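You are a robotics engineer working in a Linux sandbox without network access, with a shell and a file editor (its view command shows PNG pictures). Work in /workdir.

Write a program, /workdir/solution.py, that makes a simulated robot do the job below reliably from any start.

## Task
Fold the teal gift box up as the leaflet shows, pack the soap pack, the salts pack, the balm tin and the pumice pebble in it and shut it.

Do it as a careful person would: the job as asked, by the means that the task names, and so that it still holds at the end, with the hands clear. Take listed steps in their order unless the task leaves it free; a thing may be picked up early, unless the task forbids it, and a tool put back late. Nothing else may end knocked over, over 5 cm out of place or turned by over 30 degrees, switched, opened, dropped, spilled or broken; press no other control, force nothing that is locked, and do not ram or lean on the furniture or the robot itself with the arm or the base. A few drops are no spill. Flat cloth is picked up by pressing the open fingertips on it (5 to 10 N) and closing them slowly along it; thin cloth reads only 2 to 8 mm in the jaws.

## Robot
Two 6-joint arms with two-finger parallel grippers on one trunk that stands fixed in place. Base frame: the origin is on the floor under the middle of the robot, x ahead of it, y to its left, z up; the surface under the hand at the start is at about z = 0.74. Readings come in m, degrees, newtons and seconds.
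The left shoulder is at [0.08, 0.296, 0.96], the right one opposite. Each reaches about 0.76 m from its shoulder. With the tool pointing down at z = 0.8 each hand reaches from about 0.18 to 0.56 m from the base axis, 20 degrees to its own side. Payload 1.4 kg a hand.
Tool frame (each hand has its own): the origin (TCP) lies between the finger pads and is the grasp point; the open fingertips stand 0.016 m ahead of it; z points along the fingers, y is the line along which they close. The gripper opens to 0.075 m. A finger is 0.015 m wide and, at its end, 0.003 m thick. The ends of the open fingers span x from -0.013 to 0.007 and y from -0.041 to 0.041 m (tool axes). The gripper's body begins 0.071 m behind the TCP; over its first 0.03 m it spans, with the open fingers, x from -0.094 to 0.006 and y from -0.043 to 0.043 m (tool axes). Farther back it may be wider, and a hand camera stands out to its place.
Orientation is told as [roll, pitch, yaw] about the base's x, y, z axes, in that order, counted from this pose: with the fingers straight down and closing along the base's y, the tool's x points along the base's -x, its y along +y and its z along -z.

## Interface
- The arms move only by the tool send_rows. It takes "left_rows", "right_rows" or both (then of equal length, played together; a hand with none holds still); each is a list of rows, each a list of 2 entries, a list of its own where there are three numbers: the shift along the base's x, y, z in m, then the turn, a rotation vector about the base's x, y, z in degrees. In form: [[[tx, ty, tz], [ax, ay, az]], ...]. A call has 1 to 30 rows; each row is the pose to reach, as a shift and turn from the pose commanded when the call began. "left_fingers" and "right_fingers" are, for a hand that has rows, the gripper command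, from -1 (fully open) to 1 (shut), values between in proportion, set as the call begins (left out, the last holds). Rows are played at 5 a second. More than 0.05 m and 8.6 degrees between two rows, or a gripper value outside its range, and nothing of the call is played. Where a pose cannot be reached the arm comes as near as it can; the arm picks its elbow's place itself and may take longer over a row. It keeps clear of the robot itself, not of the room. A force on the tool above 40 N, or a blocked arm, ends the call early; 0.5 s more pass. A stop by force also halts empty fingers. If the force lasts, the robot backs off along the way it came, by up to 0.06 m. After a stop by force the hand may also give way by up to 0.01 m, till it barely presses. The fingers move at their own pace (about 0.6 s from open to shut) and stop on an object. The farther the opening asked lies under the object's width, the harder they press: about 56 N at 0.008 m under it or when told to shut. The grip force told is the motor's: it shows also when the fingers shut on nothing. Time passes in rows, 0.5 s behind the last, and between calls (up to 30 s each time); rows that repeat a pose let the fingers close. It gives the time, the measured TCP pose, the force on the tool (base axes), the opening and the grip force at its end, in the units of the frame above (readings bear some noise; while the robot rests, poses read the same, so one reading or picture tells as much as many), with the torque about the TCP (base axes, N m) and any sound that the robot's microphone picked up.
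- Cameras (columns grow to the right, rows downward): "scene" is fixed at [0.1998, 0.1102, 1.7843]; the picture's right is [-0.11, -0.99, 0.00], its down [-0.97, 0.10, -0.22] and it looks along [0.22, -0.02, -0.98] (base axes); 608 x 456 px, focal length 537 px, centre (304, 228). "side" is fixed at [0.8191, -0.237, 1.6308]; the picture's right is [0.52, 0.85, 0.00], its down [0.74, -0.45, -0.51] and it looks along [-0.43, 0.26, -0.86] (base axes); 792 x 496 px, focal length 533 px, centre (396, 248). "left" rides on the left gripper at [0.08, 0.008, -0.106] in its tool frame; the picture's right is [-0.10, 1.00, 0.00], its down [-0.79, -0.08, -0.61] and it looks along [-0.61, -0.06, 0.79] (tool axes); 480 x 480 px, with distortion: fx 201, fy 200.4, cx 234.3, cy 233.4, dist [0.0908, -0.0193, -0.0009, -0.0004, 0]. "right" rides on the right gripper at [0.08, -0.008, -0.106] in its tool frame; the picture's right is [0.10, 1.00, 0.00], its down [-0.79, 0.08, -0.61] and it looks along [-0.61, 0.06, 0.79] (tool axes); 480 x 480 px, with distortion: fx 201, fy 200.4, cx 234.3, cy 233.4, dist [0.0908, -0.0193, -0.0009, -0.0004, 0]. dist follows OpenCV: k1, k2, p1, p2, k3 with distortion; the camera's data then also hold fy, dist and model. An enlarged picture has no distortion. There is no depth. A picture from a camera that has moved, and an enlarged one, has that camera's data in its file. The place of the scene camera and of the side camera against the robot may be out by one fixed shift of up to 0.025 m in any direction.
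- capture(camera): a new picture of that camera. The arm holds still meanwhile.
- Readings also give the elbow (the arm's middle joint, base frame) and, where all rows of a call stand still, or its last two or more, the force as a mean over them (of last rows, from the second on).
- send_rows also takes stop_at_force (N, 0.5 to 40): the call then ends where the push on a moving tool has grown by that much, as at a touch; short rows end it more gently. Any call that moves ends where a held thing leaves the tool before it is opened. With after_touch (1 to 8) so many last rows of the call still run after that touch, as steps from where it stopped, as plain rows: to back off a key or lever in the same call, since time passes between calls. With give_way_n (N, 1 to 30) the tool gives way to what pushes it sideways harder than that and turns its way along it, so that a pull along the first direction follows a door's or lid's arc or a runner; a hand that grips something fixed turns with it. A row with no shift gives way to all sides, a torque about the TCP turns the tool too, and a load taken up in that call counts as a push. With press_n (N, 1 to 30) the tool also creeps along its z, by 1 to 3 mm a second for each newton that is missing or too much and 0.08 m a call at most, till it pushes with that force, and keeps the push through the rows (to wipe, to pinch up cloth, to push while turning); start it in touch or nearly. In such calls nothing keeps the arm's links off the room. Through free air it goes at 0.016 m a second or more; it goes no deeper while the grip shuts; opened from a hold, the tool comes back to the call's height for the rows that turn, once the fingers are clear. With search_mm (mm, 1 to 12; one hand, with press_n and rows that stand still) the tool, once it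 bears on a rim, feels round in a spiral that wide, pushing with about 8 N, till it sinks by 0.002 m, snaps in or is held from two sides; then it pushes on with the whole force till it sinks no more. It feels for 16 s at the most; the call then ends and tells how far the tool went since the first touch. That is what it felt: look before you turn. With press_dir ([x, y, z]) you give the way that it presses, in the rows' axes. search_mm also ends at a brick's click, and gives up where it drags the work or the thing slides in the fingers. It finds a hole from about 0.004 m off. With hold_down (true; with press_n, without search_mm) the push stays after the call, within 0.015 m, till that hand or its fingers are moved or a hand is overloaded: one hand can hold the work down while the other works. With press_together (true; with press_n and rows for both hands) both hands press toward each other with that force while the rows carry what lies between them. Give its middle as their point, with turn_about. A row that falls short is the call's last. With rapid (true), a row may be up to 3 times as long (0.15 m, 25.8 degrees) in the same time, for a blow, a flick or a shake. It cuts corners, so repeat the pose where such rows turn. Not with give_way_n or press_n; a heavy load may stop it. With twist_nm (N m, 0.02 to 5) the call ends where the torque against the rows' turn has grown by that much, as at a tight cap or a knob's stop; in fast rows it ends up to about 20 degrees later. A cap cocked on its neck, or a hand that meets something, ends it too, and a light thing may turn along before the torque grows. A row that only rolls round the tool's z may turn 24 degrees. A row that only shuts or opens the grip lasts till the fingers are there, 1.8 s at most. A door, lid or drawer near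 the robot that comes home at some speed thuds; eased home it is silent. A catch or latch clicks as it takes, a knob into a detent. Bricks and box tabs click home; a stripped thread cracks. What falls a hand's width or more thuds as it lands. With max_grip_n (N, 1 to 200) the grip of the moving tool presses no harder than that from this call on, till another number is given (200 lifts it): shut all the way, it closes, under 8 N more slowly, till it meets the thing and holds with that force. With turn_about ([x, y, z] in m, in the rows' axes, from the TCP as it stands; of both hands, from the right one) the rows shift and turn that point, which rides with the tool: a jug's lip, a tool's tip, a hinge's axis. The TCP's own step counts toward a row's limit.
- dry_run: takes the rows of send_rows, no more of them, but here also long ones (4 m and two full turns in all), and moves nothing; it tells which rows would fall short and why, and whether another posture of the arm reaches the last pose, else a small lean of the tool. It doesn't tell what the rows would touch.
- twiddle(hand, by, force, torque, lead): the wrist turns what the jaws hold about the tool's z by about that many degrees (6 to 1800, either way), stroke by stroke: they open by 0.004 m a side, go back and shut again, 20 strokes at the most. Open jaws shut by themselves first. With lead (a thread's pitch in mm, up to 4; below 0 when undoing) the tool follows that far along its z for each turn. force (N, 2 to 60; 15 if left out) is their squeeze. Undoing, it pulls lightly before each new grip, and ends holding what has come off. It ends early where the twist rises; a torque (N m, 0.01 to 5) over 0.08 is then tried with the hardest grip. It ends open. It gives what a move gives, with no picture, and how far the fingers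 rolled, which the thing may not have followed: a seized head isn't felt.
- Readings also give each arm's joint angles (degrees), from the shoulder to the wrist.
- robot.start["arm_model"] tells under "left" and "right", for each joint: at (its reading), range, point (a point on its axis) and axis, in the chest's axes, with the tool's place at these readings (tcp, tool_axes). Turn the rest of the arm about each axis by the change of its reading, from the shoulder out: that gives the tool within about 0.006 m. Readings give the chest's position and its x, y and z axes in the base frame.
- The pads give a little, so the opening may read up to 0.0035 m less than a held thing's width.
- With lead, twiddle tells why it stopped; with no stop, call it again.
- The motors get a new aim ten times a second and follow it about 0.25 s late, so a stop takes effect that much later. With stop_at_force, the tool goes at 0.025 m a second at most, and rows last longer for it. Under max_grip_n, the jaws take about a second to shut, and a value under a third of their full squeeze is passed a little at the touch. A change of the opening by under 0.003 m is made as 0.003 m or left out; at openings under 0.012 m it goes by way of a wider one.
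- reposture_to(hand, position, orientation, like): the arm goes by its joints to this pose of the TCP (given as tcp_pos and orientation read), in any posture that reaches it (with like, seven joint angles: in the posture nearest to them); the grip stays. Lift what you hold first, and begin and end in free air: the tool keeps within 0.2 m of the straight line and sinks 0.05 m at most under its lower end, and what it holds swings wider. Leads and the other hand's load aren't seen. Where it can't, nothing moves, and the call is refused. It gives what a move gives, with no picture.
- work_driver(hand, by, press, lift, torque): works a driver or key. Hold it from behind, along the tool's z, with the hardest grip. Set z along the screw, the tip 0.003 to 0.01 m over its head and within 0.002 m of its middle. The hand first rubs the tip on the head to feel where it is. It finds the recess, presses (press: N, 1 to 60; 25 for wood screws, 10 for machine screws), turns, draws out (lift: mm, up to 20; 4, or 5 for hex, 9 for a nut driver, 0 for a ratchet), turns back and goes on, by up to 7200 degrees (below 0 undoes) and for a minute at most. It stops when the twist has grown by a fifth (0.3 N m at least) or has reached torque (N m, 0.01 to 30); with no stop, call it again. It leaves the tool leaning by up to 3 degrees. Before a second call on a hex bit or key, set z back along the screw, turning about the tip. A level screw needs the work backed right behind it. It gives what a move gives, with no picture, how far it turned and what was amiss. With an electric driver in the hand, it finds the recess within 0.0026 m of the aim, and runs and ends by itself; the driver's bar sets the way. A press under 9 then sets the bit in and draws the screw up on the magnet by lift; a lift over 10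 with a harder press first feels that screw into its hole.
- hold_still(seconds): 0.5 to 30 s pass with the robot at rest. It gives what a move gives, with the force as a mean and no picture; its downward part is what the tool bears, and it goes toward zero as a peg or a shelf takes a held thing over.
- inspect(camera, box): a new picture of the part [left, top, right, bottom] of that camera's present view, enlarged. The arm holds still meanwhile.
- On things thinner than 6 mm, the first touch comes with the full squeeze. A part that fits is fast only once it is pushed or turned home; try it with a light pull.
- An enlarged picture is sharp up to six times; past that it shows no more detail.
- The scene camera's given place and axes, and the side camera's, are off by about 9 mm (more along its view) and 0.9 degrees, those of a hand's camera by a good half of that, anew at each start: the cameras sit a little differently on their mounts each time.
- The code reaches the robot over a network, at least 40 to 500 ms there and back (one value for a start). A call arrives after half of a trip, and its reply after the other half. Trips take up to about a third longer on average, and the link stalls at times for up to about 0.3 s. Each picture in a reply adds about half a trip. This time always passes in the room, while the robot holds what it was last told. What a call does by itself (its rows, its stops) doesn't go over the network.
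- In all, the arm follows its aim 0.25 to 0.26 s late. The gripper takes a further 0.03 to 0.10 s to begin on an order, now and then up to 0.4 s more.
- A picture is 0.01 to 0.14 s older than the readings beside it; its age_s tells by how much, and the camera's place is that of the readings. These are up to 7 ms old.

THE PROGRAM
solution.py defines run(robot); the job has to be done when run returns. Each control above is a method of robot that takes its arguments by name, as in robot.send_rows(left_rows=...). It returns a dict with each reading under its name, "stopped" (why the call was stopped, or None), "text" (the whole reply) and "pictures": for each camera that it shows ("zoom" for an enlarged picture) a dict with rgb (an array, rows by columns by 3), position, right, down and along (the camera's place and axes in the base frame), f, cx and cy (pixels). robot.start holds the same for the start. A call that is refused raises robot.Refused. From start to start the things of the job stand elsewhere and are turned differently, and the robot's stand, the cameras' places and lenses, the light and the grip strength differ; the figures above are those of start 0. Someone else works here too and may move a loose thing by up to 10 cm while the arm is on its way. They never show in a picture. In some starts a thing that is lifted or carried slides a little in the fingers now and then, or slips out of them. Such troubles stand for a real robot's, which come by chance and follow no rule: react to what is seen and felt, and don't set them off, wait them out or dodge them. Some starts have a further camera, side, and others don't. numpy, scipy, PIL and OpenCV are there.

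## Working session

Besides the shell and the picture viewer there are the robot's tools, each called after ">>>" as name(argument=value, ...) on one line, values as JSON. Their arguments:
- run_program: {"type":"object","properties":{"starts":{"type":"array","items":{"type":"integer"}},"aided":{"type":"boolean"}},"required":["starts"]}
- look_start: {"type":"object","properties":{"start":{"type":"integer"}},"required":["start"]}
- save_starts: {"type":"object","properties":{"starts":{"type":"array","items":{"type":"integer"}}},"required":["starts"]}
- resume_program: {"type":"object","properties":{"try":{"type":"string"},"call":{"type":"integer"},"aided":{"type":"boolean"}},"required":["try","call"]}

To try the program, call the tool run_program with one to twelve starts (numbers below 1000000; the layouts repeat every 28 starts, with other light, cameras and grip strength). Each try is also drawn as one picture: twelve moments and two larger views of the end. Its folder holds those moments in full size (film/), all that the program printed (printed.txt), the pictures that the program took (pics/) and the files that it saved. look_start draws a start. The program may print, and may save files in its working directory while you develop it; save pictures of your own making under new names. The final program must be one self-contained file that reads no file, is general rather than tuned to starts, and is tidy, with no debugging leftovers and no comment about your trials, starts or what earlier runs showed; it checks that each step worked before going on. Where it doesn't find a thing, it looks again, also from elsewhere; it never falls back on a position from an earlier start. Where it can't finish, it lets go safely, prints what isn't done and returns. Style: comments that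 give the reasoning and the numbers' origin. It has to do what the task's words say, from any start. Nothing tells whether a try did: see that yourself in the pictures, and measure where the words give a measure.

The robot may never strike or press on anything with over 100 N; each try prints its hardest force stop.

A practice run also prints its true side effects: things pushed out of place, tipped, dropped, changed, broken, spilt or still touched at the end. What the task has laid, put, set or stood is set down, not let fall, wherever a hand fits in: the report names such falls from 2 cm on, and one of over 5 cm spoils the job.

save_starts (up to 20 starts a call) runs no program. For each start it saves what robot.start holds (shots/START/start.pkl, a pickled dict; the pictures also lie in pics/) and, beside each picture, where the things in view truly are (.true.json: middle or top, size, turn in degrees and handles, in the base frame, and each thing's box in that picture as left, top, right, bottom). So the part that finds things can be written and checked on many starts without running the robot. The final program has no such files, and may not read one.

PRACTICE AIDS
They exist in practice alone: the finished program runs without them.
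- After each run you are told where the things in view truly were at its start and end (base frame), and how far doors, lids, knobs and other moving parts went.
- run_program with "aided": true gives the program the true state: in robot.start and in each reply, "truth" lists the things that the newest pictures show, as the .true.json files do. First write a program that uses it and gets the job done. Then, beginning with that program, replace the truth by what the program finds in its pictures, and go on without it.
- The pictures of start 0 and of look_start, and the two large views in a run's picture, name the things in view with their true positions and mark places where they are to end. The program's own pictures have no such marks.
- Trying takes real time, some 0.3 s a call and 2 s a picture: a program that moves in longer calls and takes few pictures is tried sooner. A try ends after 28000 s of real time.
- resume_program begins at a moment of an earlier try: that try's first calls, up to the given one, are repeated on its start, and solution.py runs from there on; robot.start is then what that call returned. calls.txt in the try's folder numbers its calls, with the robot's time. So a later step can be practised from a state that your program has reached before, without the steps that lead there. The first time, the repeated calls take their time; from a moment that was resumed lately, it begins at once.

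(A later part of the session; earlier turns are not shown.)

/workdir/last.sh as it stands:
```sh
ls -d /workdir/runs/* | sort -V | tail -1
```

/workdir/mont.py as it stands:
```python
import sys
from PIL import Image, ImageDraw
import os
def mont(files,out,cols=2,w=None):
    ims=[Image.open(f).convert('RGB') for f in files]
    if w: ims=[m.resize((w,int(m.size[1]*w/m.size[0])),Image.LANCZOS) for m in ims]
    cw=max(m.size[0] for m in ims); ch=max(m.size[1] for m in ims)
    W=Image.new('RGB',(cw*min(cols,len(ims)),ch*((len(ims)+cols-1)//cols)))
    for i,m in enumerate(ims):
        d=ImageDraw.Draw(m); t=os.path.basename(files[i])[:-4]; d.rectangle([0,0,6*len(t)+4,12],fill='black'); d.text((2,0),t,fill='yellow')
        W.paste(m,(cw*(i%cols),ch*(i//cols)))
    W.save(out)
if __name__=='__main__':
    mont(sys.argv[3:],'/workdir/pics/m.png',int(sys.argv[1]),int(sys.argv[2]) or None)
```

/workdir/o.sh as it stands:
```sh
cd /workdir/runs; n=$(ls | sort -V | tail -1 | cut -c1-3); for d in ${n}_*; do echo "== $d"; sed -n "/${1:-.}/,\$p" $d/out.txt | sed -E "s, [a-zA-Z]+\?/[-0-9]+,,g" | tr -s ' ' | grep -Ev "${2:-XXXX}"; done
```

>>> resume_program(try="076_start0", call=562, aided=true)

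```text
start 0: the program ran to its end; ended at 1421 s after 42 calls; force stops 0; side effects: none; picture: runs/079_start0/film.png
truly, at the start (base frame, m): teal gift box middle [0.386, 0.062, 0.741], turned -159.0 degrees; soap pack middle [0.326, 0.433, 0.751], turned -120.0 degrees; teal gift box inside top [0.387, 0.061, 0.743], turned -159.0 degrees; salts pack middle [0.531, -0.302, 0.751], turned -141.0 degrees; balm tin middle [0.316, -0.292, 0.75], turned 1.0 degrees; pumice pebble middle [0.446, 0.416, 0.751], turned 67.0 degrees; teal gift box inner wall middle [0.325, 0.221, 0.741], turned to 0.0 degrees (shut 90.0, open 0.0); teal gift box right back ear middle [0.311, -0.091, 0.741], turned to 0.0 degrees (shut 90.0, open 0.0); teal gift box wall top middle [0.335, 0.196, 0.741], turned to -0.0 degrees (shut 90.0, open 0.0); teal gift box front wall middle [0.344, 0.17, 0.741], turned to -0.0 degrees (shut 90.0, open 0.0); teal gift box right lid wing middle [0.361, -0.194, 0.741], turned to 0.0 degrees (shut 90.0, open 0.0); teal gift box back wall middle [0.428, -0.046, 0.741], turned to -0.0 degrees (shut 90.0, open 0.0); teal gift box right side middle [0.269, 0.017, 0.741], turned to 0.0 degrees (shut 90.0, open 0.0); teal gift box left front ear middle [0.461, 0.217, 0.741], turned to -0.0 degrees (shut 90.0, open 0.0); teal gift box right front ear middle [0.227, 0.126, 0.741], turned to -0.0 degrees (shut 90.0, open 0.0); teal gift box lid middle [0.468, -0.149, 0.741], turned to 0.0 degrees (shut 90.0, open 0.0)
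truly, at the end (base frame, m): teal gift box middle [0.465, 0.077, 0.741], turned 157.0 degrees; soap pack middle [0.514, 0.09, 0.754], turned 158.0 degrees; teal gift box inside top [0.464, 0.076, 0.743], turned 157.0 degrees; salts pack middle [0.49, 0.031, 0.754], turned -22.0 degrees; balm tin middle [0.408, 0.059, 0.753], turned -105.0 degrees; pumice pebble middle [0.439, 0.123, 0.754], turned -23.0 degrees; teal gift box right front ear middle [0.432, 0.187, 0.766], turned to 89.6 degrees (shut 90.0, open 0.0); teal gift box right side middle [0.371, 0.117, 0.766], turned to 89.6 degrees (shut 90.0, open 0.0); teal gift box wall top middle [0.499, 0.159, 0.79], turned to 86.8 degrees (shut 90.0, open 0.0); teal gift box right lid wing middle [0.376, 0.11, 0.767], turned to 97.2 degrees (shut 90.0, open 0.0); teal gift box front wall middle [0.5, 0.162, 0.766], turned to 89.4 degrees (shut 90.0, open 0.0); teal gift box inner wall middle [0.497, 0.155, 0.766], turned to 92.4 degrees (shut 90.0, open 0.0); teal gift box lid flap middle [0.496, 0.151, 0.763], turned to 85.1 degrees (shut 90.0, open 0.0)
truly, parts that move: teal gift box inner wall turns from 90 (shut) to 0 (open) degrees: 0 at the start, 0 to 92.4 on the way, 92.4 at the end; teal gift box right back ear turns from 90 (shut) to 0 (open) degrees: 0 at the start, 0 to 89.5 on the way, 89.5 at the end; teal gift box wall top turns from 90 (shut) to 0 (open) degrees: -0 at the start, -0 to 89.5 on the way, 86.8 at the end; teal gift box front wall turns from 90 (shut) to 0 (open) degrees: -0 at the start, -0 to 90.3 on the way, 89.4 at the end; teal gift box right lid wing turns from 90 (shut) to 0 (open) degrees: 0 at the start, 0 to 98.1 on the way, 97.2 at the end; teal gift box back wall turns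 from 90 (shut) to 0 (open) degrees: -0 at the start, -0 to 90.6 on the way, 87.6 at the end; teal gift box right side turns from 90 (shut) to 0 (open) degrees: 0 at the start, 0 to 89.6 on the way, 89.6 at the end; teal gift box left front ear turns from 90 (shut) to 0 (open) degrees: -0 at the start, -0 to 89.6 on the way, 89.6 at the end
```

```bash
cd /workdir && ./o.sh ajar | cut -c1-220 | tail -50; python3 mont.py 3 420 $(./last.sh)/s[0-9]*.jpg
```

```text
== 079_start0
582 ajar r p[ 3 -12 85] e[ 3 -5 4] w0.0 g43 F[ -6 -11 2] B[ 6 -2 0] bw91/6 l68/-0 fbe93/93
584 rock 24 l p[-2 77 44] e[-2 0 -5] w0.0 g43 F[10 4 0] B[ 6 -2 0] lf96/64
584 flap 2 r p[ 3 -13 83] e[ 3 -7 11] w0.0 g43 F[ -4 -10 6] B[ 6 -2 0] 
586 rock 19 l p[-1 78 43] e[-1 1 -6] w0.0 g43 F[9 4 1] B[ 6 -2 0] l70/-0 lf101/64 ffe90/90
586 flap 3 r p[ 4 -12 79] e[ 4 -7 16] w0.0 g43 F[ -6 -12 9] B[ 6 -2 0] 
588 rock 16 l p[-1 78 42] e[-1 1 -7] w0.0 g43 F[11 4 0] B[ 6 -2 0] bw88/6 l80/-0
588 flap 6 r p[ 4 -13 70] e[ 4 -9 7] w0.0 g43 F[-2 -7 10] B[ 6 -2 0] 
590 rock 13 l p[-1 79 42] e[-1 2 -7] w0.0 g42 F[11 5 0] B[ 6 -2 0] l84/-0
590 flap 9 r p[ 4 -14 65] e[ 4 -10 2] w0.0 g43 F[-2 -7 12] B[ 6 -2 0] 
592 out r p[ 4 -15 50] e[ 4 -11 -14] w0.0 g43 F[ 0 -2 8] B[ 6 -1 0] l95/-0 lf85/64 fs90/90 fbe90/93
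594 home r p[ 3 -5 51] e[ 3 -6 -1] w0.0 g43 F[-2 -5 5] B[ 6 -1 0] nW97/99
597 back 90 r p[ 3 -3 54] e[ 3 -2 2] w0.0 g43 F[-1 -3 1] B[ 6 -1 0] 
598 back 86 r p[ 5 -1 60] e[5 1 1] w0.0 g43 F[ 7 10 -3] B[ 6 -1 0] 
599 back 80 r p[ 5 -2 69] e[5 1 2] w0.0 g43 F[ 7 11 -2] B[ 6 -1 0] 
601 end r p[ 48 -589 204] e[ 6 -1 4] w0.0 g43 F[6 0 3] B[ 6 -1 0] ns90/90 nfe90/90
{'near front ear': 89.6, 'near side': 89.6, 'wall top': 86.8, 'near wing': 97.2, 'front wall': 89.4, 'inner wall': 92.4, 'lid flap': 85.1}
604 looked 0.71 lf85/59
[458. 78. -23. 90. 90. 90. 90. 92. 59. 90. 90. 93. 97. 90. 90. 87. 99.]
```

View /workdir/pics/m.png

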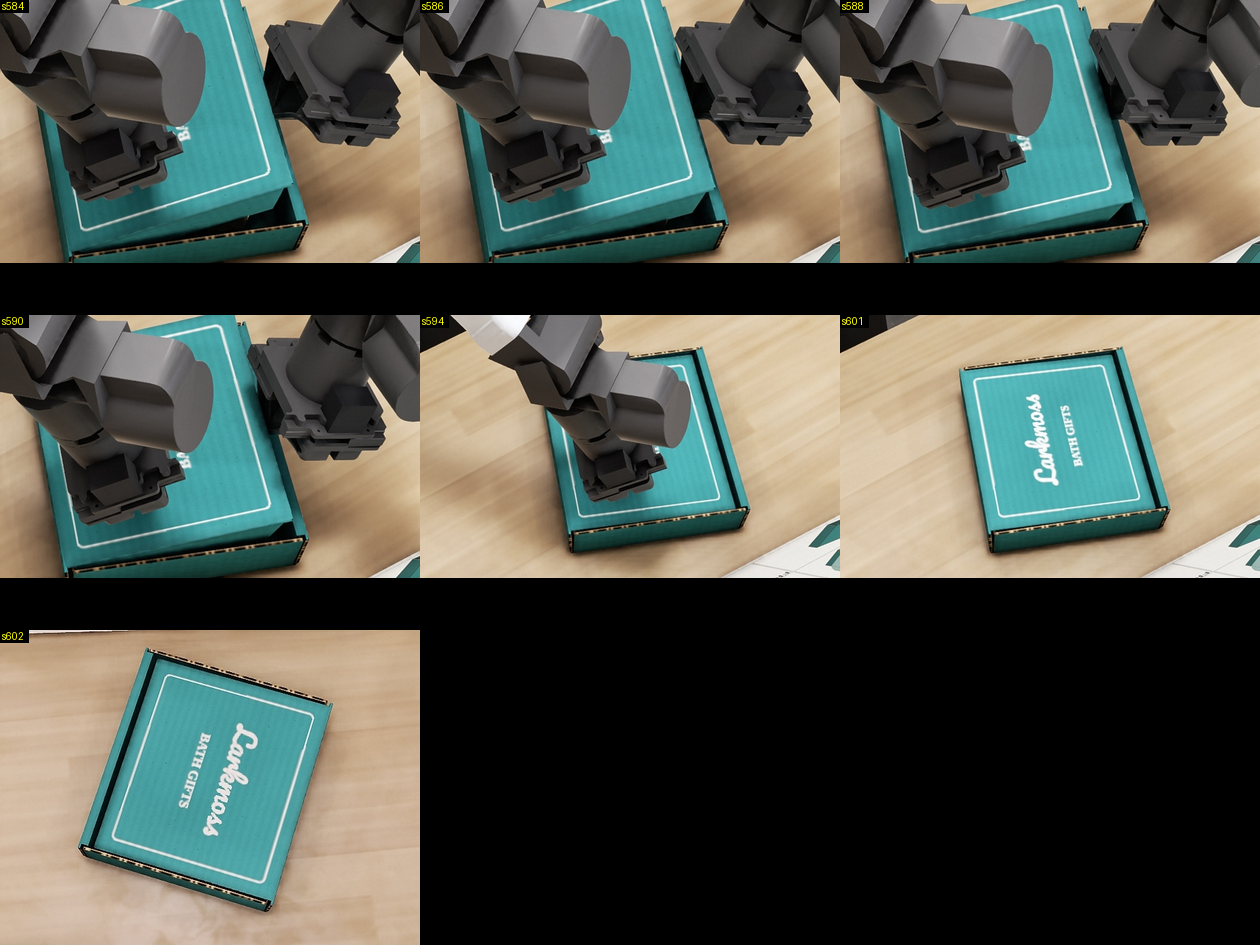

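```bash
cd /workdir; cp src/p3.py bak/p3_079.py; sed -n '/^class Flap/,/^class Lid/p' src/p3.py; sed -n '/    def stances/,/    def plan_shut/p' src/p3.py
```

```text
class Flap:
    """One hand's poses at a flap, in the plane across its crease.

    The jaws straddle the flap: the inner fingertip is on the box's side of the crease, the outer pad at the free
    edge. `rock` leans the hand towards the box; `lean` tilts it along the crease, which only helps the reach.
    """

    INSIDE = 20.0  # where the inner tip comes down; closing draws it about 8 mm towards the crease
    STEEP = 24.0  # from this angle on, the closing jaws turn a flap upright

    def __init__(self, box, name, arm, along, facing, lean):
        self.box, self.name, self.arm, self.lean = box, name, arm, lean * facing
        panel = PANELS[name]
        self.out = panel.out
        self.crease = panel.crease + panel.axis * along
        self.length = panel.length
        self.wide = panel.length + self.INSIDE + 7  # the opening with which the jaws come down
        self.facing = panel.axis * facing
        self.dip, self.last = 0.0, 40.0  # how far the hand may rock either way
        self.steep = self.STEEP
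        self.level = -4.7  # the rock at which both fingertips bear, one on the card and one on the table

    @property
    def angle(self):
        return self.box[self.name]

    def ray(self, angle):
        return self.out * cos(angle) + EZ * sin(angle)

    def axes(self, rock):
        return turn(self.ray(rock) * self.lean) @ tool_axes(self.ray(rock - 90), self.facing)

    def straddle(self, rock, width, press=0.0, inside=0.0, above=0.0, pace=0.7):
        """The inner tip `inside` the crease, pressing."""
        tip = self.crease - self.out * inside + EZ * (above + CARD / 2)
        jaw, corner = self.ray(rock) * width, self.ray(rock + 90) * 5 * abs(sin(self.lean))
        return self.box.pose(tip + jaw / 2 + corner, self.axes(rock), -EZ * press, tip, pace=pace)

    def inner_tip(self):
        pose = self.arm.pose
        across = pose.R[:, 1] @ self.box.axes
        return self.box.from_base(pose.p) - across * np.sign(across @ self.out) * self.arm.width / 2

    def by_faces(self, angle, press=0.0, torque=0.0, pace=0.7, box=None):
        """The flap at this angle, with its outer 22 mm between the pads."""
        box = (box or self.box.pressed()).copy({self.name: angle})
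        pose = box.on(self.name, self.crease + self.out * (self.length - 22), self.axes(-90))
        return pose._replace(load=np.r_[-EZ * press, box.axes @ cross(self.out, EZ) * torque], pace=pace)


class Front:
    """The hands' poses for rolling the front. Places are in the box frame, and pushes go along its y."""

    BRACE = 27.0  # the right hand's opening as a brace, which brings its upper tip 18 mm above the floor

    def __init__(self, box):
        self.box = box
        self.flap = Flap(box, "inner wall", None, -30, -1, 0)
        self.leaning = Flap(box, "inner wall", None, -30, -1, 29)  # lets the left wrist rock outward

    def lifted(self, angle, push=0.0):
        """The left hand holds the inner wall by its faces, with the front wall at this angle."""
        pose = self.flap.by_faces(90 - 0.35 * angle, box=self.box.copy({"front wall": angle}), pace=0.4)
        return pose._replace(load=np.r_[self.box.axes @ self.flap.ray(angle + 90) * push, 0, 0, 0])

    def thumb(self, y, z, width, rock=0.0, push=0.0, press=0.0):
        """The left hand straddles the front; the place is that of its outer tip."""
        tip = vec(-55, y, z)
        middle = tip - self.flap.ray(rock) * width / 2
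        return self.box.pose(middle, self.leaning.axes(rock), vec(0, -push, -press), tip, pace=0.4)

    def brace(self, x, y, z, width=BRACE, push=0.0, press=0.0):
        """The right hand, leaning away from the left one; the place is that of its lower tip."""
        axes = turn(EX * 42) @ tool_axes(vec(-0.07 if width else 0.15, 0, -1), heading(205))
        tip = vec(x, y, z)
        return self.box.pose(tip + axes[:, 1] * width / 2, axes, vec(0, push, -press), tip, pace=0.3)

    def ridge(self, y, z, press=0.0):
        """The left hand's closed fingertips, straight down: only along the fingers can a hand press hard."""
        return self.box.pose(vec(-55, y, z), tool_axes(-EZ, -EY), -EZ * press)


class Lid:
    def stances(self, name, box, leans):
        """The hand may lean well towards its camera; the other way, the fingers' sloping edges would meet the card."""
        spots = {"side": (0, -50, 50), "wing": (-20, 20), "wall": (0, -22, 22), "flap": (0, -40, 40)}[name[-4:]]
        choices = itertools.product(self.arms, spots, (1, -1), leans)
        return [Flap(box, name, *choice) for choice in choices]

    def plan_flap(self, name, box, way=()):
        """The arm and stance that can rock farthest at a flap, leaning along the crease no more than needed.

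        The hand must also be able to hold the flap with the box at each place along a way.
        """
        obstacles = self.obstacles(box.pressed(), [name])
        plans = []
        for flap in self.stances(name, box, (0, 6, -6, 12, -12)):  # a pad that leans more catches the edge by a corner only
            arm = flap.arm

            def free(rock):
                width = flap.wide if rock < 0 else flap.length
                extreme = flap.by_faces(90 + rock) if rock > 0 else flap.straddle(rock, width, 0, 12, 10)
                return min(self.room(arm, flap.straddle(rock, width, 20, flap.INSIDE * (rock < 0)), width, obstacles),
                           arm.comfort([extreme])) > 2

            # The outer fingertip has to come down either on the table or, with the flap's edge, well beyond it.
            inland = box.to_base(flap.crease + flap.out * flap.length)[0] - self.edge
            room = min(self.room(arm, flap.straddle(0, flap.wide, 0, flap.INSIDE, above), flap.wide,
                                 obstacles) for above in (0, 35))
            if room < 2 or -9 < inland < 16 or inland < 8 - flap.length or not free(-3):
                continue
            if way and arm.comfort([raised(flap.by_faces(90, box=each), up) for each in way for up in (0, 45)]) < 3:
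                continue
            flap.last = max(itertools.takewhile(free, (20, 30, 40, 45, 50, 55, 60)), default=0)
            if inland < 0:  # the outer finger can dip below the table's top
                flap.dip = min(itertools.takewhile(free, (-10, -15, -20)), default=0)
            extras = flap.last - flap.dip - 1.4 * abs(flap.lean) + min(room, 15)
            stretch = max(55 - arm.solve(flap.straddle(0, flap.wide))[2], 0)  # a straight arm doesn't land truly
            plans.append((min(flap.last, 40) + 0.3 * extras - stretch, flap))
        return max(plans, key=lambda plan: plan[0], default=(0, None))

    def plan_fold(self, name, box, most):
        """The stance in which a hand that holds a flap by its faces can turn it farthest."""
        plans, obstacles = [], self.obstacles(box.pressed(), [name])
        for flap in self.stances(name, box, (0, 12, -12, 24, 36)):
            def free(rock):
                return self.room(flap.arm, flap.by_faces(90 + rock, rock / 5), CARD, obstacles) > 1

            if min(self.room(flap.arm, flap.straddle(0, OPEN, 0, 20, up), OPEN, obstacles) for up in (0, 55)) > 1:
                flap.last = max(itertools.takewhile(free, np.linspace(0, most - 90, 13)[[0, 4, 7, 9, 10, 11, 12]]), default=0)
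                plans.append((90 + flap.last - 0.05 * abs(flap.lean), flap))
        return max(plans, key=lambda plan: plan[0], default=(0, None))

    def bite(self, flap, press):
        """Pin the card beside a flap's crease with the inner tip, and close the outer pad on the flap's edge.

        A flat edge is only caught with the outer tip on the table. So the hand lands a little on that tip, and
        slowly rocks off it under a light squeeze, which draws it up to the edge just before it lifts.
        Gives the rock at which the hand then stands and the height at which it reads, or None if it has no hold.
        """
        arm = flap.arm
        first = flap.dip or min(flap.level + flap.angle / 2, -1.5)
        span = flap.length * cos(flap.angle - first)
        if not self.go(arm, *landing(flap.straddle(first, flap.wide, press, flap.INSIDE)), width=flap.wide):
            return None
        landed = flap.inner_tip()
        sunk = np.clip(landed[2] - CARD, -8, 4)
        tip(flap, "down")  #D
        rocks = np.full(6, first) if flap.dip or flap.angle > 17 else np.linspace(first, first + 6, 14)
        if not self.go(arm, *[flap.straddle(rock, span + 18, press, 18) for rock in rocks], width=span + 2, squeeze=5):
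            return None
        slid = (flap.inner_tip() - landed) @ flap.out
        tip(flap, "pinch %.1f slid %.0f" % (first, slid))  #D
        if not flap.dip and flap.angle < 4:  # a tip that stays put while the jaws close bears all the weight
            flap.level += np.interp(slid, (2, 5, 9, 13), (-1.2, 0, 0, 1.2))
        return (rocks[-1], sunk) if arm.width > span + 3 else None

    def stroke(self, flap, press):
        """Bend a flap up from the table: the hand rocks about its inner tip and takes the edge along by friction.

        The squeeze is the most that the inner tip's friction holds: if that tip slides, the edge is shaken off.
        Gives the angles at which the flap may now rest, by what the jaws felt.
        """
        arm, hold = flap.arm, self.bite(flap, press)
        low, high = flap.angle - 12, flap.angle + 9
        if hold:
            first, sunk = hold
            span = flap.length * cos(flap.angle - first)
            # Past 15 degrees the crease has given and the inner tip slides into it. Only an edge that lies well up
            # the pad stays on through that, so a flap that is still flat gets a short stroke first.
            short = flap.angle - flap.dip < 4 and flap.name != "inner wall"  # which has two creases to bend
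            swing = 22 if short else min(min(flap.last, 55) - first, 80 - flap.angle)
            self.go(arm, *[flap.straddle(first + rock, span + inside, press, inside, sunk)
                           for rock in [0, 0, *np.linspace(0, swing, 1 + int(swing / 4.5))]
                           for inside in [np.interp(rock, (15, 30), (15, 3))]], width=span - 12, squeeze=0.6 * press)
            tip(flap, "rock")  #D
            high = max(high + 3, 0.75 * swing * (arm.width > span - 9))
        if arm.load.any():  # unload before opening, or the hand would drop onto the table
            self.go(arm, pressing(arm.goal, 3))
        self.go(arm, raised(arm.goal, 0), width=flap.wide, wait=1)
        self.go(arm, raised(arm.goal, 20))
        return np.arange(max(low, 0), high + 1, 3)

    def hover(self, flap):
        self.approach(flap.arm, lambda: flap.straddle(0, flap.wide, 0, 12, max(35, flap.length * sin(flap.angle) + 12)))

    def pry(self, flap):
        """Stroke a flap till it stands steeply enough for the jaws, which would only jam a flatter one."""
        note("flap %s %s c%s f%s lean %d %d..%d" % (flap.name, flap.arm.name, flap.crease[:2], flap.facing[:2], flap.lean, flap.dip, flap.last))  #D
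        self.hover(flap)
        for attempt in range(12):
            if flap.angle >= flap.steep:
                return
            soft = flap.angle > 17  # a crease that has been bent well past its limit
            angles = self.stroke(flap, 12 if soft else (15 if flap.dip else 20) + 2 * (attempt % 3))
            if not self.look(flap.arm, 5, [shapes(flap.name, angles)]):
                self.hover(flap)
        raise GiveUp(f"the {flap.name} does not come up from the table")

    def start_flap(self, name):
        if self.box[name] < Flap.STEEP:
            flap = self.suit(lambda box: self.plan_flap(name, box), 51, name)
            self.park(self.motion.other(flap.arm))
            self.pry(flap)

    def seize(self, flap):
        """Get a flap upright between the pads. They close loosely at first, so that they can still slide up it."""
        arm = flap.arm
        for _ in range(3):
            self.pry(flap)
            inside = (OPEN - flap.length * cos(flap.angle)) / 2
            low = flap.straddle(0, OPEN, inside=inside, above=2, pace=0.2)
            self.sink(arm, raised(low, flap.length + 8), raised(low, 14), width=OPEN)
            self.go(arm, low)
            self.go(arm, flap.straddle(0, 14, inside=2, above=5, pace=0.15), width=14, wait=3)
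            tip(flap, "up")  #D
            if self.clamp(arm, flap.by_faces(90, pace=0.2)):
                tip(flap, "grasp")  #D
                return
            tip(flap, "NO grasp")  #D
            flap.steep = min(flap.angle + 4, 32)
            self.let_go(flap, range(0, int(flap.steep), 3))
        raise GiveUp(f"the {flap.name} slips out of the jaws")

    def let_go(self, flap, angles=range(36, 64, 3), *moved):
        self.go(flap.arm, raised(flap.arm.pose, 0), width=OPEN, wait=1)
        self.go(flap.arm, raised(flap.by_faces(90), 45))
        ears = [shapes(name, range(-40, 5, 4)) for name in CREASES if PANELS[name].parent == flap.name]
        there = self.look(flap.arm, 8, [*moved, shapes(flap.name, angles), *ears])
        note("free B%s" % berr())  #D
        return there

    def fold_flap(self, name, most, least):
        """Fold a flap well past upright, so that it springs back to about there."""
        self.start_flap(name)
        for _ in range(3):
            flap = self.suit(lambda box: self.plan_fold(name, box, most), most - 7, name)
            self.park(self.motion.other(flap.arm))
            self.seize(flap)
            # Past 135 degrees a side's ears meet the walls and must bend back, which takes some pressing.
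            self.go(flap.arm, *[flap.by_faces(angle, np.interp(angle, (130, 145), (2, 12)) if "side" in name else 8, 0.15)
                                for angle in np.linspace(90, 90 + flap.last, 10)], wait=2)
            if most > 130:
                self.dwell()
            tip(flap, "over")  #D
            self.go(flap.arm, *[flap.by_faces(angle) for angle in np.linspace(90 + flap.last, 90, 5)])
            self.let_go(flap, (90 + flap.last) * np.linspace(0.42, 0.62, 11))
            if flap.angle > least:
                return flap
        raise GiveUp(f"the {name} does not stay up")

    def flatten(self, name, least):
        """Fold a flap nearly flat, farther than a hand can turn it: the inner tip pins the card just beyond the
        flap's reach, and the outer tip closes over it. That tip stays far from the crease, where it needs less
        force than the inner one's friction holds."""
        for narrow in (15, 12, 12, 12):  # which folds it to about 158 and 165 degrees
            if self.box[name] < 54:
                self.fold_flap(name, 124, 54)
            flap = self.suit(lambda box: self.plan_flap(name, box), 48, name)
            arm, inside, top = flap.arm, flap.length + 2, min(flap.last, 40)
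            self.park(self.motion.other(arm))
            self.hover(flap)
            start = flap.straddle(6, OPEN, 20, inside)
            self.sink(arm, raised(start, 60), raised(start, 40), width=OPEN)
            self.go(arm, *landing(start))
            for width, rocks in ((56, (18, 24, 30)), (44, (top,)), (26, (top,)), (narrow, (top, 3 * narrow - 10))):
                self.go(arm, *[flap.straddle(rock, width, 20, inside) for rock in rocks], width=width, squeeze=20, wait=2)
            tip(flap, "flat")  #D
            self.dwell()
            self.go(arm, raised(arm.goal, 0), raised(arm.goal, 65, 0.4))
            self.go(arm, arm.goal, width=OPEN)
            self.look(arm, 5, [shapes(name, range(30, 130, 3))])
            note("flattened B%s" % berr())  #D
            if flap.angle > least:
                return
        if flap.angle < least - 8:
            raise GiveUp(f"the {name} does not stay folded")

    # --------------------------------------------------------------------------------------------- ears

    def plan_hold(self, arm, box, work, spots, rocks):
        """Where to press on the box, clear of the poses in which the other hand will work: (room, spot, axes)."""
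        other = self.motion.other(arm)
        others = np.vstack([other.balls(q + other.wound(q, pose.load), 40) for pose in work for q in [other.solve(pose)]])
        others, obstacles, plans = others[others[:, 3] > 10], self.obstacles(box), []
        for spot, yaw, lean, rock in itertools.product(spots, range(0, 360, 30), (0, -12, 15, 28), rocks):
            axes = turn(EX * rock) @ turn(heading(yaw + 90) * lean) @ tool_axes(-EZ, heading(yaw))
            pose = box.pose(vec(*spot, CARD + 1), axes)
            room = min(self.room(arm, pressing(pose, 12), 0, obstacles, others), 25)
            if room > 0:
                room = min(room, arm.comfort([raised(pose, 60)]))
            plans.append((room - 0.05 * abs(lean), vec(*spot, CARD + 1), axes))
        return max(plans, key=lambda plan: plan[0])

    def hold(self, arm, work, spots, rocks=(0,), press=12):
        """Pin the box to the table with a hand's closed fingertips."""
        room, spot, axes = self.plan_hold(arm, self.box, work, spots, rocks)
        note("hold %s %s z%s x%s %.0f" % (arm.name, spot[:2], axes[:, 2], axes[:, 0], room), room < 5 or VERBOSE)  #D
        self.pin(arm, lambda: self.box.pose(spot, axes), press)

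    def ear_pose(self, box, name, angle, facing, lean, upright=True):
        """An ear between the pads, from above, with its side so far short of upright that it clears the floor."""
        panel = PANELS[name]
        up = PANELS[panel.parent].out
        held = box.copy({panel.parent: 88 if "far" in name else 85, name: angle})
        grip = panel.crease + up * 6 + panel.out * (37 + 7 * facing)  # the pads must not reach over the hinge
        pose = held.on(name, grip, turn(EZ * lean) @ tool_axes(-up, panel.out * facing))
        return pose if upright else pose._replace(p=box.on(name, grip, DOWN).p)

    def plan_ear(self, name, box, most):
        """The arm and grip with which the wrist can roll an ear farthest."""
        plans, obstacles = [], self.obstacles(box, [name]) - [0, 0, 0, 8]  # the fingers may brush the side
        nearer = self.left if "front" in name else self.right
        for arm, facing, lean in itertools.product(self.arms, (1, -1), (0, 15, -15, 30, -30)):
            def free(angle, above=0):
                pose = self.ear_pose(box, name, angle, facing, lean, not above)
                return self.room(arm, raised(pose, above), CARD, obstacles) > 1 and arm.solve(pose)[2] > 38

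            top = max(itertools.takewhile(free, np.linspace(box[name], most, 16) if free(box[name], 35) else []), default=0)
            plans.append((top + 3 * (arm is nearer) - abs(lean) / 3, (top, arm, facing, lean)))
        return max(plans, key=lambda plan: plan[0])

    def turn_ear(self, name, most):
        """Fold an ear in and over to the given angle, from which it springs back to a little over half of it."""
        reached, side = 0, PANELS[name].parent
        for _ in range(5):
            top, arm, *grip = self.suit(lambda box: self.plan_ear(name, box, most), min(reached + 90, most - 9), name)
            helper, first = self.motion.other(arm), self.box[name]
            note("ear %s %s %s top %.0f" % (name, arm.name, grip, top))  #D
            G["top"] = top  #D

            def poses(*ends):
                return [self.ear_pose(self.box, name, angle, *grip) for angle in np.linspace(*ends, 2 + int(np.ptp(ends) / 11))]

            def over(height, pace=0.7):
                return raised(self.ear_pose(self.box, name, self.box[name], *grip, False), height, pace)

            stiff = first < 15  # till its crease has given, the ear would turn the whole box along
            if stiff:
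                spots = itertools.product((-60, 0, 60), (115, 170) if helper is self.left else (-220, -275))
                self.hold(helper, poses(first, 40)[::2], spots)
            else:
                self.park(helper)
            self.approach(arm, lambda: over(35), 44)
            self.sink(arm, over(30), over(5))
            gripped = self.clamp(arm, poses(self.box[name], top)[0])
            where(arm, "grip")  #D
            if stiff and gripped:
                first = 40
                self.go(arm, *poses(self.box[name], first))
                self.park(helper)
            if gripped:
                self.go(arm, *poses(first, top), wait=2)
                if top > most - 14:
                    self.dwell()
                where(arm, "over")  #D
                self.go(arm, *poses(top, 0.6 * top + 5))
            self.go(arm, raised(arm.pose, 0), width=30, wait=1)
            self.go(arm, raised(arm.goal, 45))
            angles = top * np.linspace(0.35, 0.63, 12) if gripped else range(-32, 100, 4)
            self.look(arm, 8, [shapes(name, angles), shapes(side, range(74, 96, 3))])
            note("ear B%s" % berr())  #D
            if self.box[name] > 0.55 * top - 12:
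                reached = top
            if reached > most - 14:
                return
        raise GiveUp(f"the {name} does not stay folded in")

    # -------------------------------------------------------------------------------------------- front

    def pin(self, arm, aim, press):
        """Pin the box to the table with a hand's closed fingertips."""
        self.park(self.motion.other(arm))
        self.approach(arm, lambda: raised(aim(), 50), 0)
        arm.pin = pressing(aim(), press)
        self.go(arm, *landing(arm.pin))

    def plan_roll(self, box):
        front = Front(box)
        left = [front.lifted(0), front.lifted(60, 3), front.thumb(175, 60, OPEN, -45), front.thumb(93, 15, 10),
                front.ridge(84, 50, 30)]
        right = [front.brace(-20, -20, CARD, 0), front.brace(32, 62, CARD)]
        return min(self.left.comfort(left), self.right.comfort(right)), front

    def lift_front(self, front):
        """Break the front wall's crease by pulling on the inner wall, so that a fingertip gets under the wall."""
        arm = front.flap.arm = self.left
        self.seize(front.flap)
        self.go(arm, *[front.lifted(angle, 4 if angle < 20 else 2) for angle in np.linspace(0, 54, 7)], wait=5)
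        where(arm, "front up")  #D
        self.go(arm, front.lifted(44), front.lifted(30))
        self.go(arm, raised(arm.pose, 0), width=OPEN, wait=1)
        self.go(arm, arm.goal._replace(p=arm.goal.p - 45 * arm.goal.R[:, 2]),
                self.box.pose(vec(0, 135, 105), front.flap.axes(-20)), front.thumb(175, 60, OPEN, -45))
        rests = itertools.product(range(0, 50, 5), range(55, 100, 7))
        return self.look(arm, 5, [[{"front wall": a, "inner wall": b} for a, b in rests]])

    def gather_front(self, front):
        """The outer fingertip pushes the front wall upright. The inner one then hangs over the inner wall, and
        folds it down over the ears as the jaws close and the hand rocks upright, till all three are pinched."""
        arm, thumb = self.left, front.thumb
        self.approach(arm, lambda: thumb(175, 60, OPEN, -45))
        where(arm, "rest")  #D
        self.go(arm, *[thumb(y, z, OPEN, -45, push)
                       for y, z, push in ((175, 10, 0), (135, 10, 0), (118, 24, 3), (107, 31, 5), (90, 33, 6))], wait=1)
        self.go(arm, thumb(90, 33, 50, -45, 6), width=50, wait=1)
        self.go(arm, thumb(90, 33, 30, -42, 6, 2), width=30, wait=1)
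        where(arm, "B2")  #D
        self.go(arm, thumb(90, 33, 30, -20, 5, 5), thumb(90, 31, 30, 0, 4, 6), thumb(90, 22, 30, 0, 3, 8), wait=1)
        self.go(arm, thumb(90, 15, 17, 0, 1, 7), width=17, wait=2)
        self.go(arm, thumb(88, 15, 10, 0, 0, 6), width=0, squeeze=50, wait=5)
        where(arm, "D")  #D
        return 2 * CARD < arm.width < 4 * CARD

    def latch_front(self, front):
        """The pinched roll leans inward, with its tabs above the slots. The right hand takes over, one tip against
        the inner wall and the other pinning the floor, and the left one presses the ridge down."""
        arm, helper = self.left, self.right
        arm.pin = pressing(arm.pose, 8)
        self.go(arm, arm.pin)
        wall = self.box.from_base(arm.pose.p)[1]
        self.release(helper)
        self.go(helper, raised(helper.goal, 20))
        self.go(helper, front.brace(32, wall - 50, 14), front.brace(32, wall - 22, 10, push=2), width=front.BRACE, wait=2)
        foot = self.box.from_base(helper.pose.p - helper.pose.R[:, 1] * front.BRACE / 2)[1]
        helper.pin = front.brace(32, foot, CARD, push=3, press=14)
        self.go(helper, front.brace(32, foot, -3, push=2.5), front.brace(32, foot, CARD, push=3, press=7), helper.pin, wait=1)
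        where(helper, "stop")  #D
        wall = self.box.from_base(arm.pose.p)[1]
        self.release(arm)
        self.go(arm, raised(arm.goal, 60, 0.4), front.ridge(wall, 78))
        self.go(arm, front.ridge(wall - 2, 72), width=0, wait=3)
        self.go(arm, *landing(front.ridge(wall - 2, 54, 8)))
        for press in (15, 22, 27, 32, 37):  # the tabs click at about 20 N, and are fully home at 35
            on = self.go(arm, front.ridge(wall - 3, 51, press), wait=2)
            where(arm, "press %d" % press)  #D
            if not on or arm.pose.p[2] < TABLE + 25:
                break
        self.go(arm, front.ridge(wall - 3, 53, 8))
        self.release(helper)
        self.go(helper, front.brace(32, foot - 50, 25))
        self.release(arm)
        self.go(arm, raised(arm.goal, 30))

    def roll_front(self):
        """Raise the front wall, and roll the inner wall over the ears till its tabs click into the floor's slots."""
        creases = "front wall", "wall top", "inner wall"
        self.fold_flap("inner wall", 150, 72)
        for attempt in range(6):
            front, clicks = self.suit(self.plan_roll, 5, "front wall"), self.motion.clicks
            self.pin(self.right, lambda: front.brace(-20, -20, CARD, 0), 22)
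            if self.box["front wall"] < 20 and not (self.lift_front(front) and self.box["front wall"] >= 20):
                continue
            if self.gather_front(front):
                self.latch_front(front)
            else:
                self.release(self.left)
                self.go(self.left, self.left.goal, width=OPEN, wait=1)
            self.stand_clear()
            rests = [(90, 90, 90), *itertools.product(range(30, 70, 6), (5, 35), range(60, 100, 8))]
            self.look(None, 10, [[dict(zip(creases, angles)) for angles in rests]])
            note("rolled B%s" % berr())  #D
            if self.box["front wall"] > 78 and (self.motion.clicks > clicks or attempt > 0):
                self.sight.fix([*creases, *(end + part for end in ("far", "near") for part in (" side", " front ear"))])
                return
        raise GiveUp("the inner wall's tabs do not go into their slots")

    # ---------------------------------------------------------------------------------------------- lid

    def lift_lid(self, top, rock):
        """Swing back wall and lid up as one by the lid flap, while the left hand pins the box, and lower them again:
        the wall can't stay up before the lid is shut."""
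        def way(box):
            return [flap.by_faces(90 + (rock - top) * part, box=box.copy({"back wall": top * part, "lid": 0}))
                    for part in np.linspace(0, 1, 12)]

        def plan(box):
            work = way(box)[::-5]
            return min(self.right.comfort(work), self.plan_hold(self.left, box, work, spots, rocks)[0]), work

        self.start_flap("lid flap")
        flap = Flap(self.box, "lid flap", self.right, 0, 1, 28)  # only a leaning wrist gets that high
        spots, rocks = list(itertools.product((-30, 0, 30), (-20, 0))), (0, -15, -30)
        self.hold(self.left, self.suit(plan, 2, "lid"), spots, rocks)
        self.seize(flap)
        self.go(self.right, *way(self.box), wait=5)
        where(self.right, "lifted"); snap((0, -100, 80), 500)  #D
        self.go(self.right, *way(self.box)[::-1], wait=2)
        self.let_go(flap, range(10, 64, 3), shapes("back wall", range(0, 40, 2)))
        self.release(self.left)

    def plan_shut(self, box):
```

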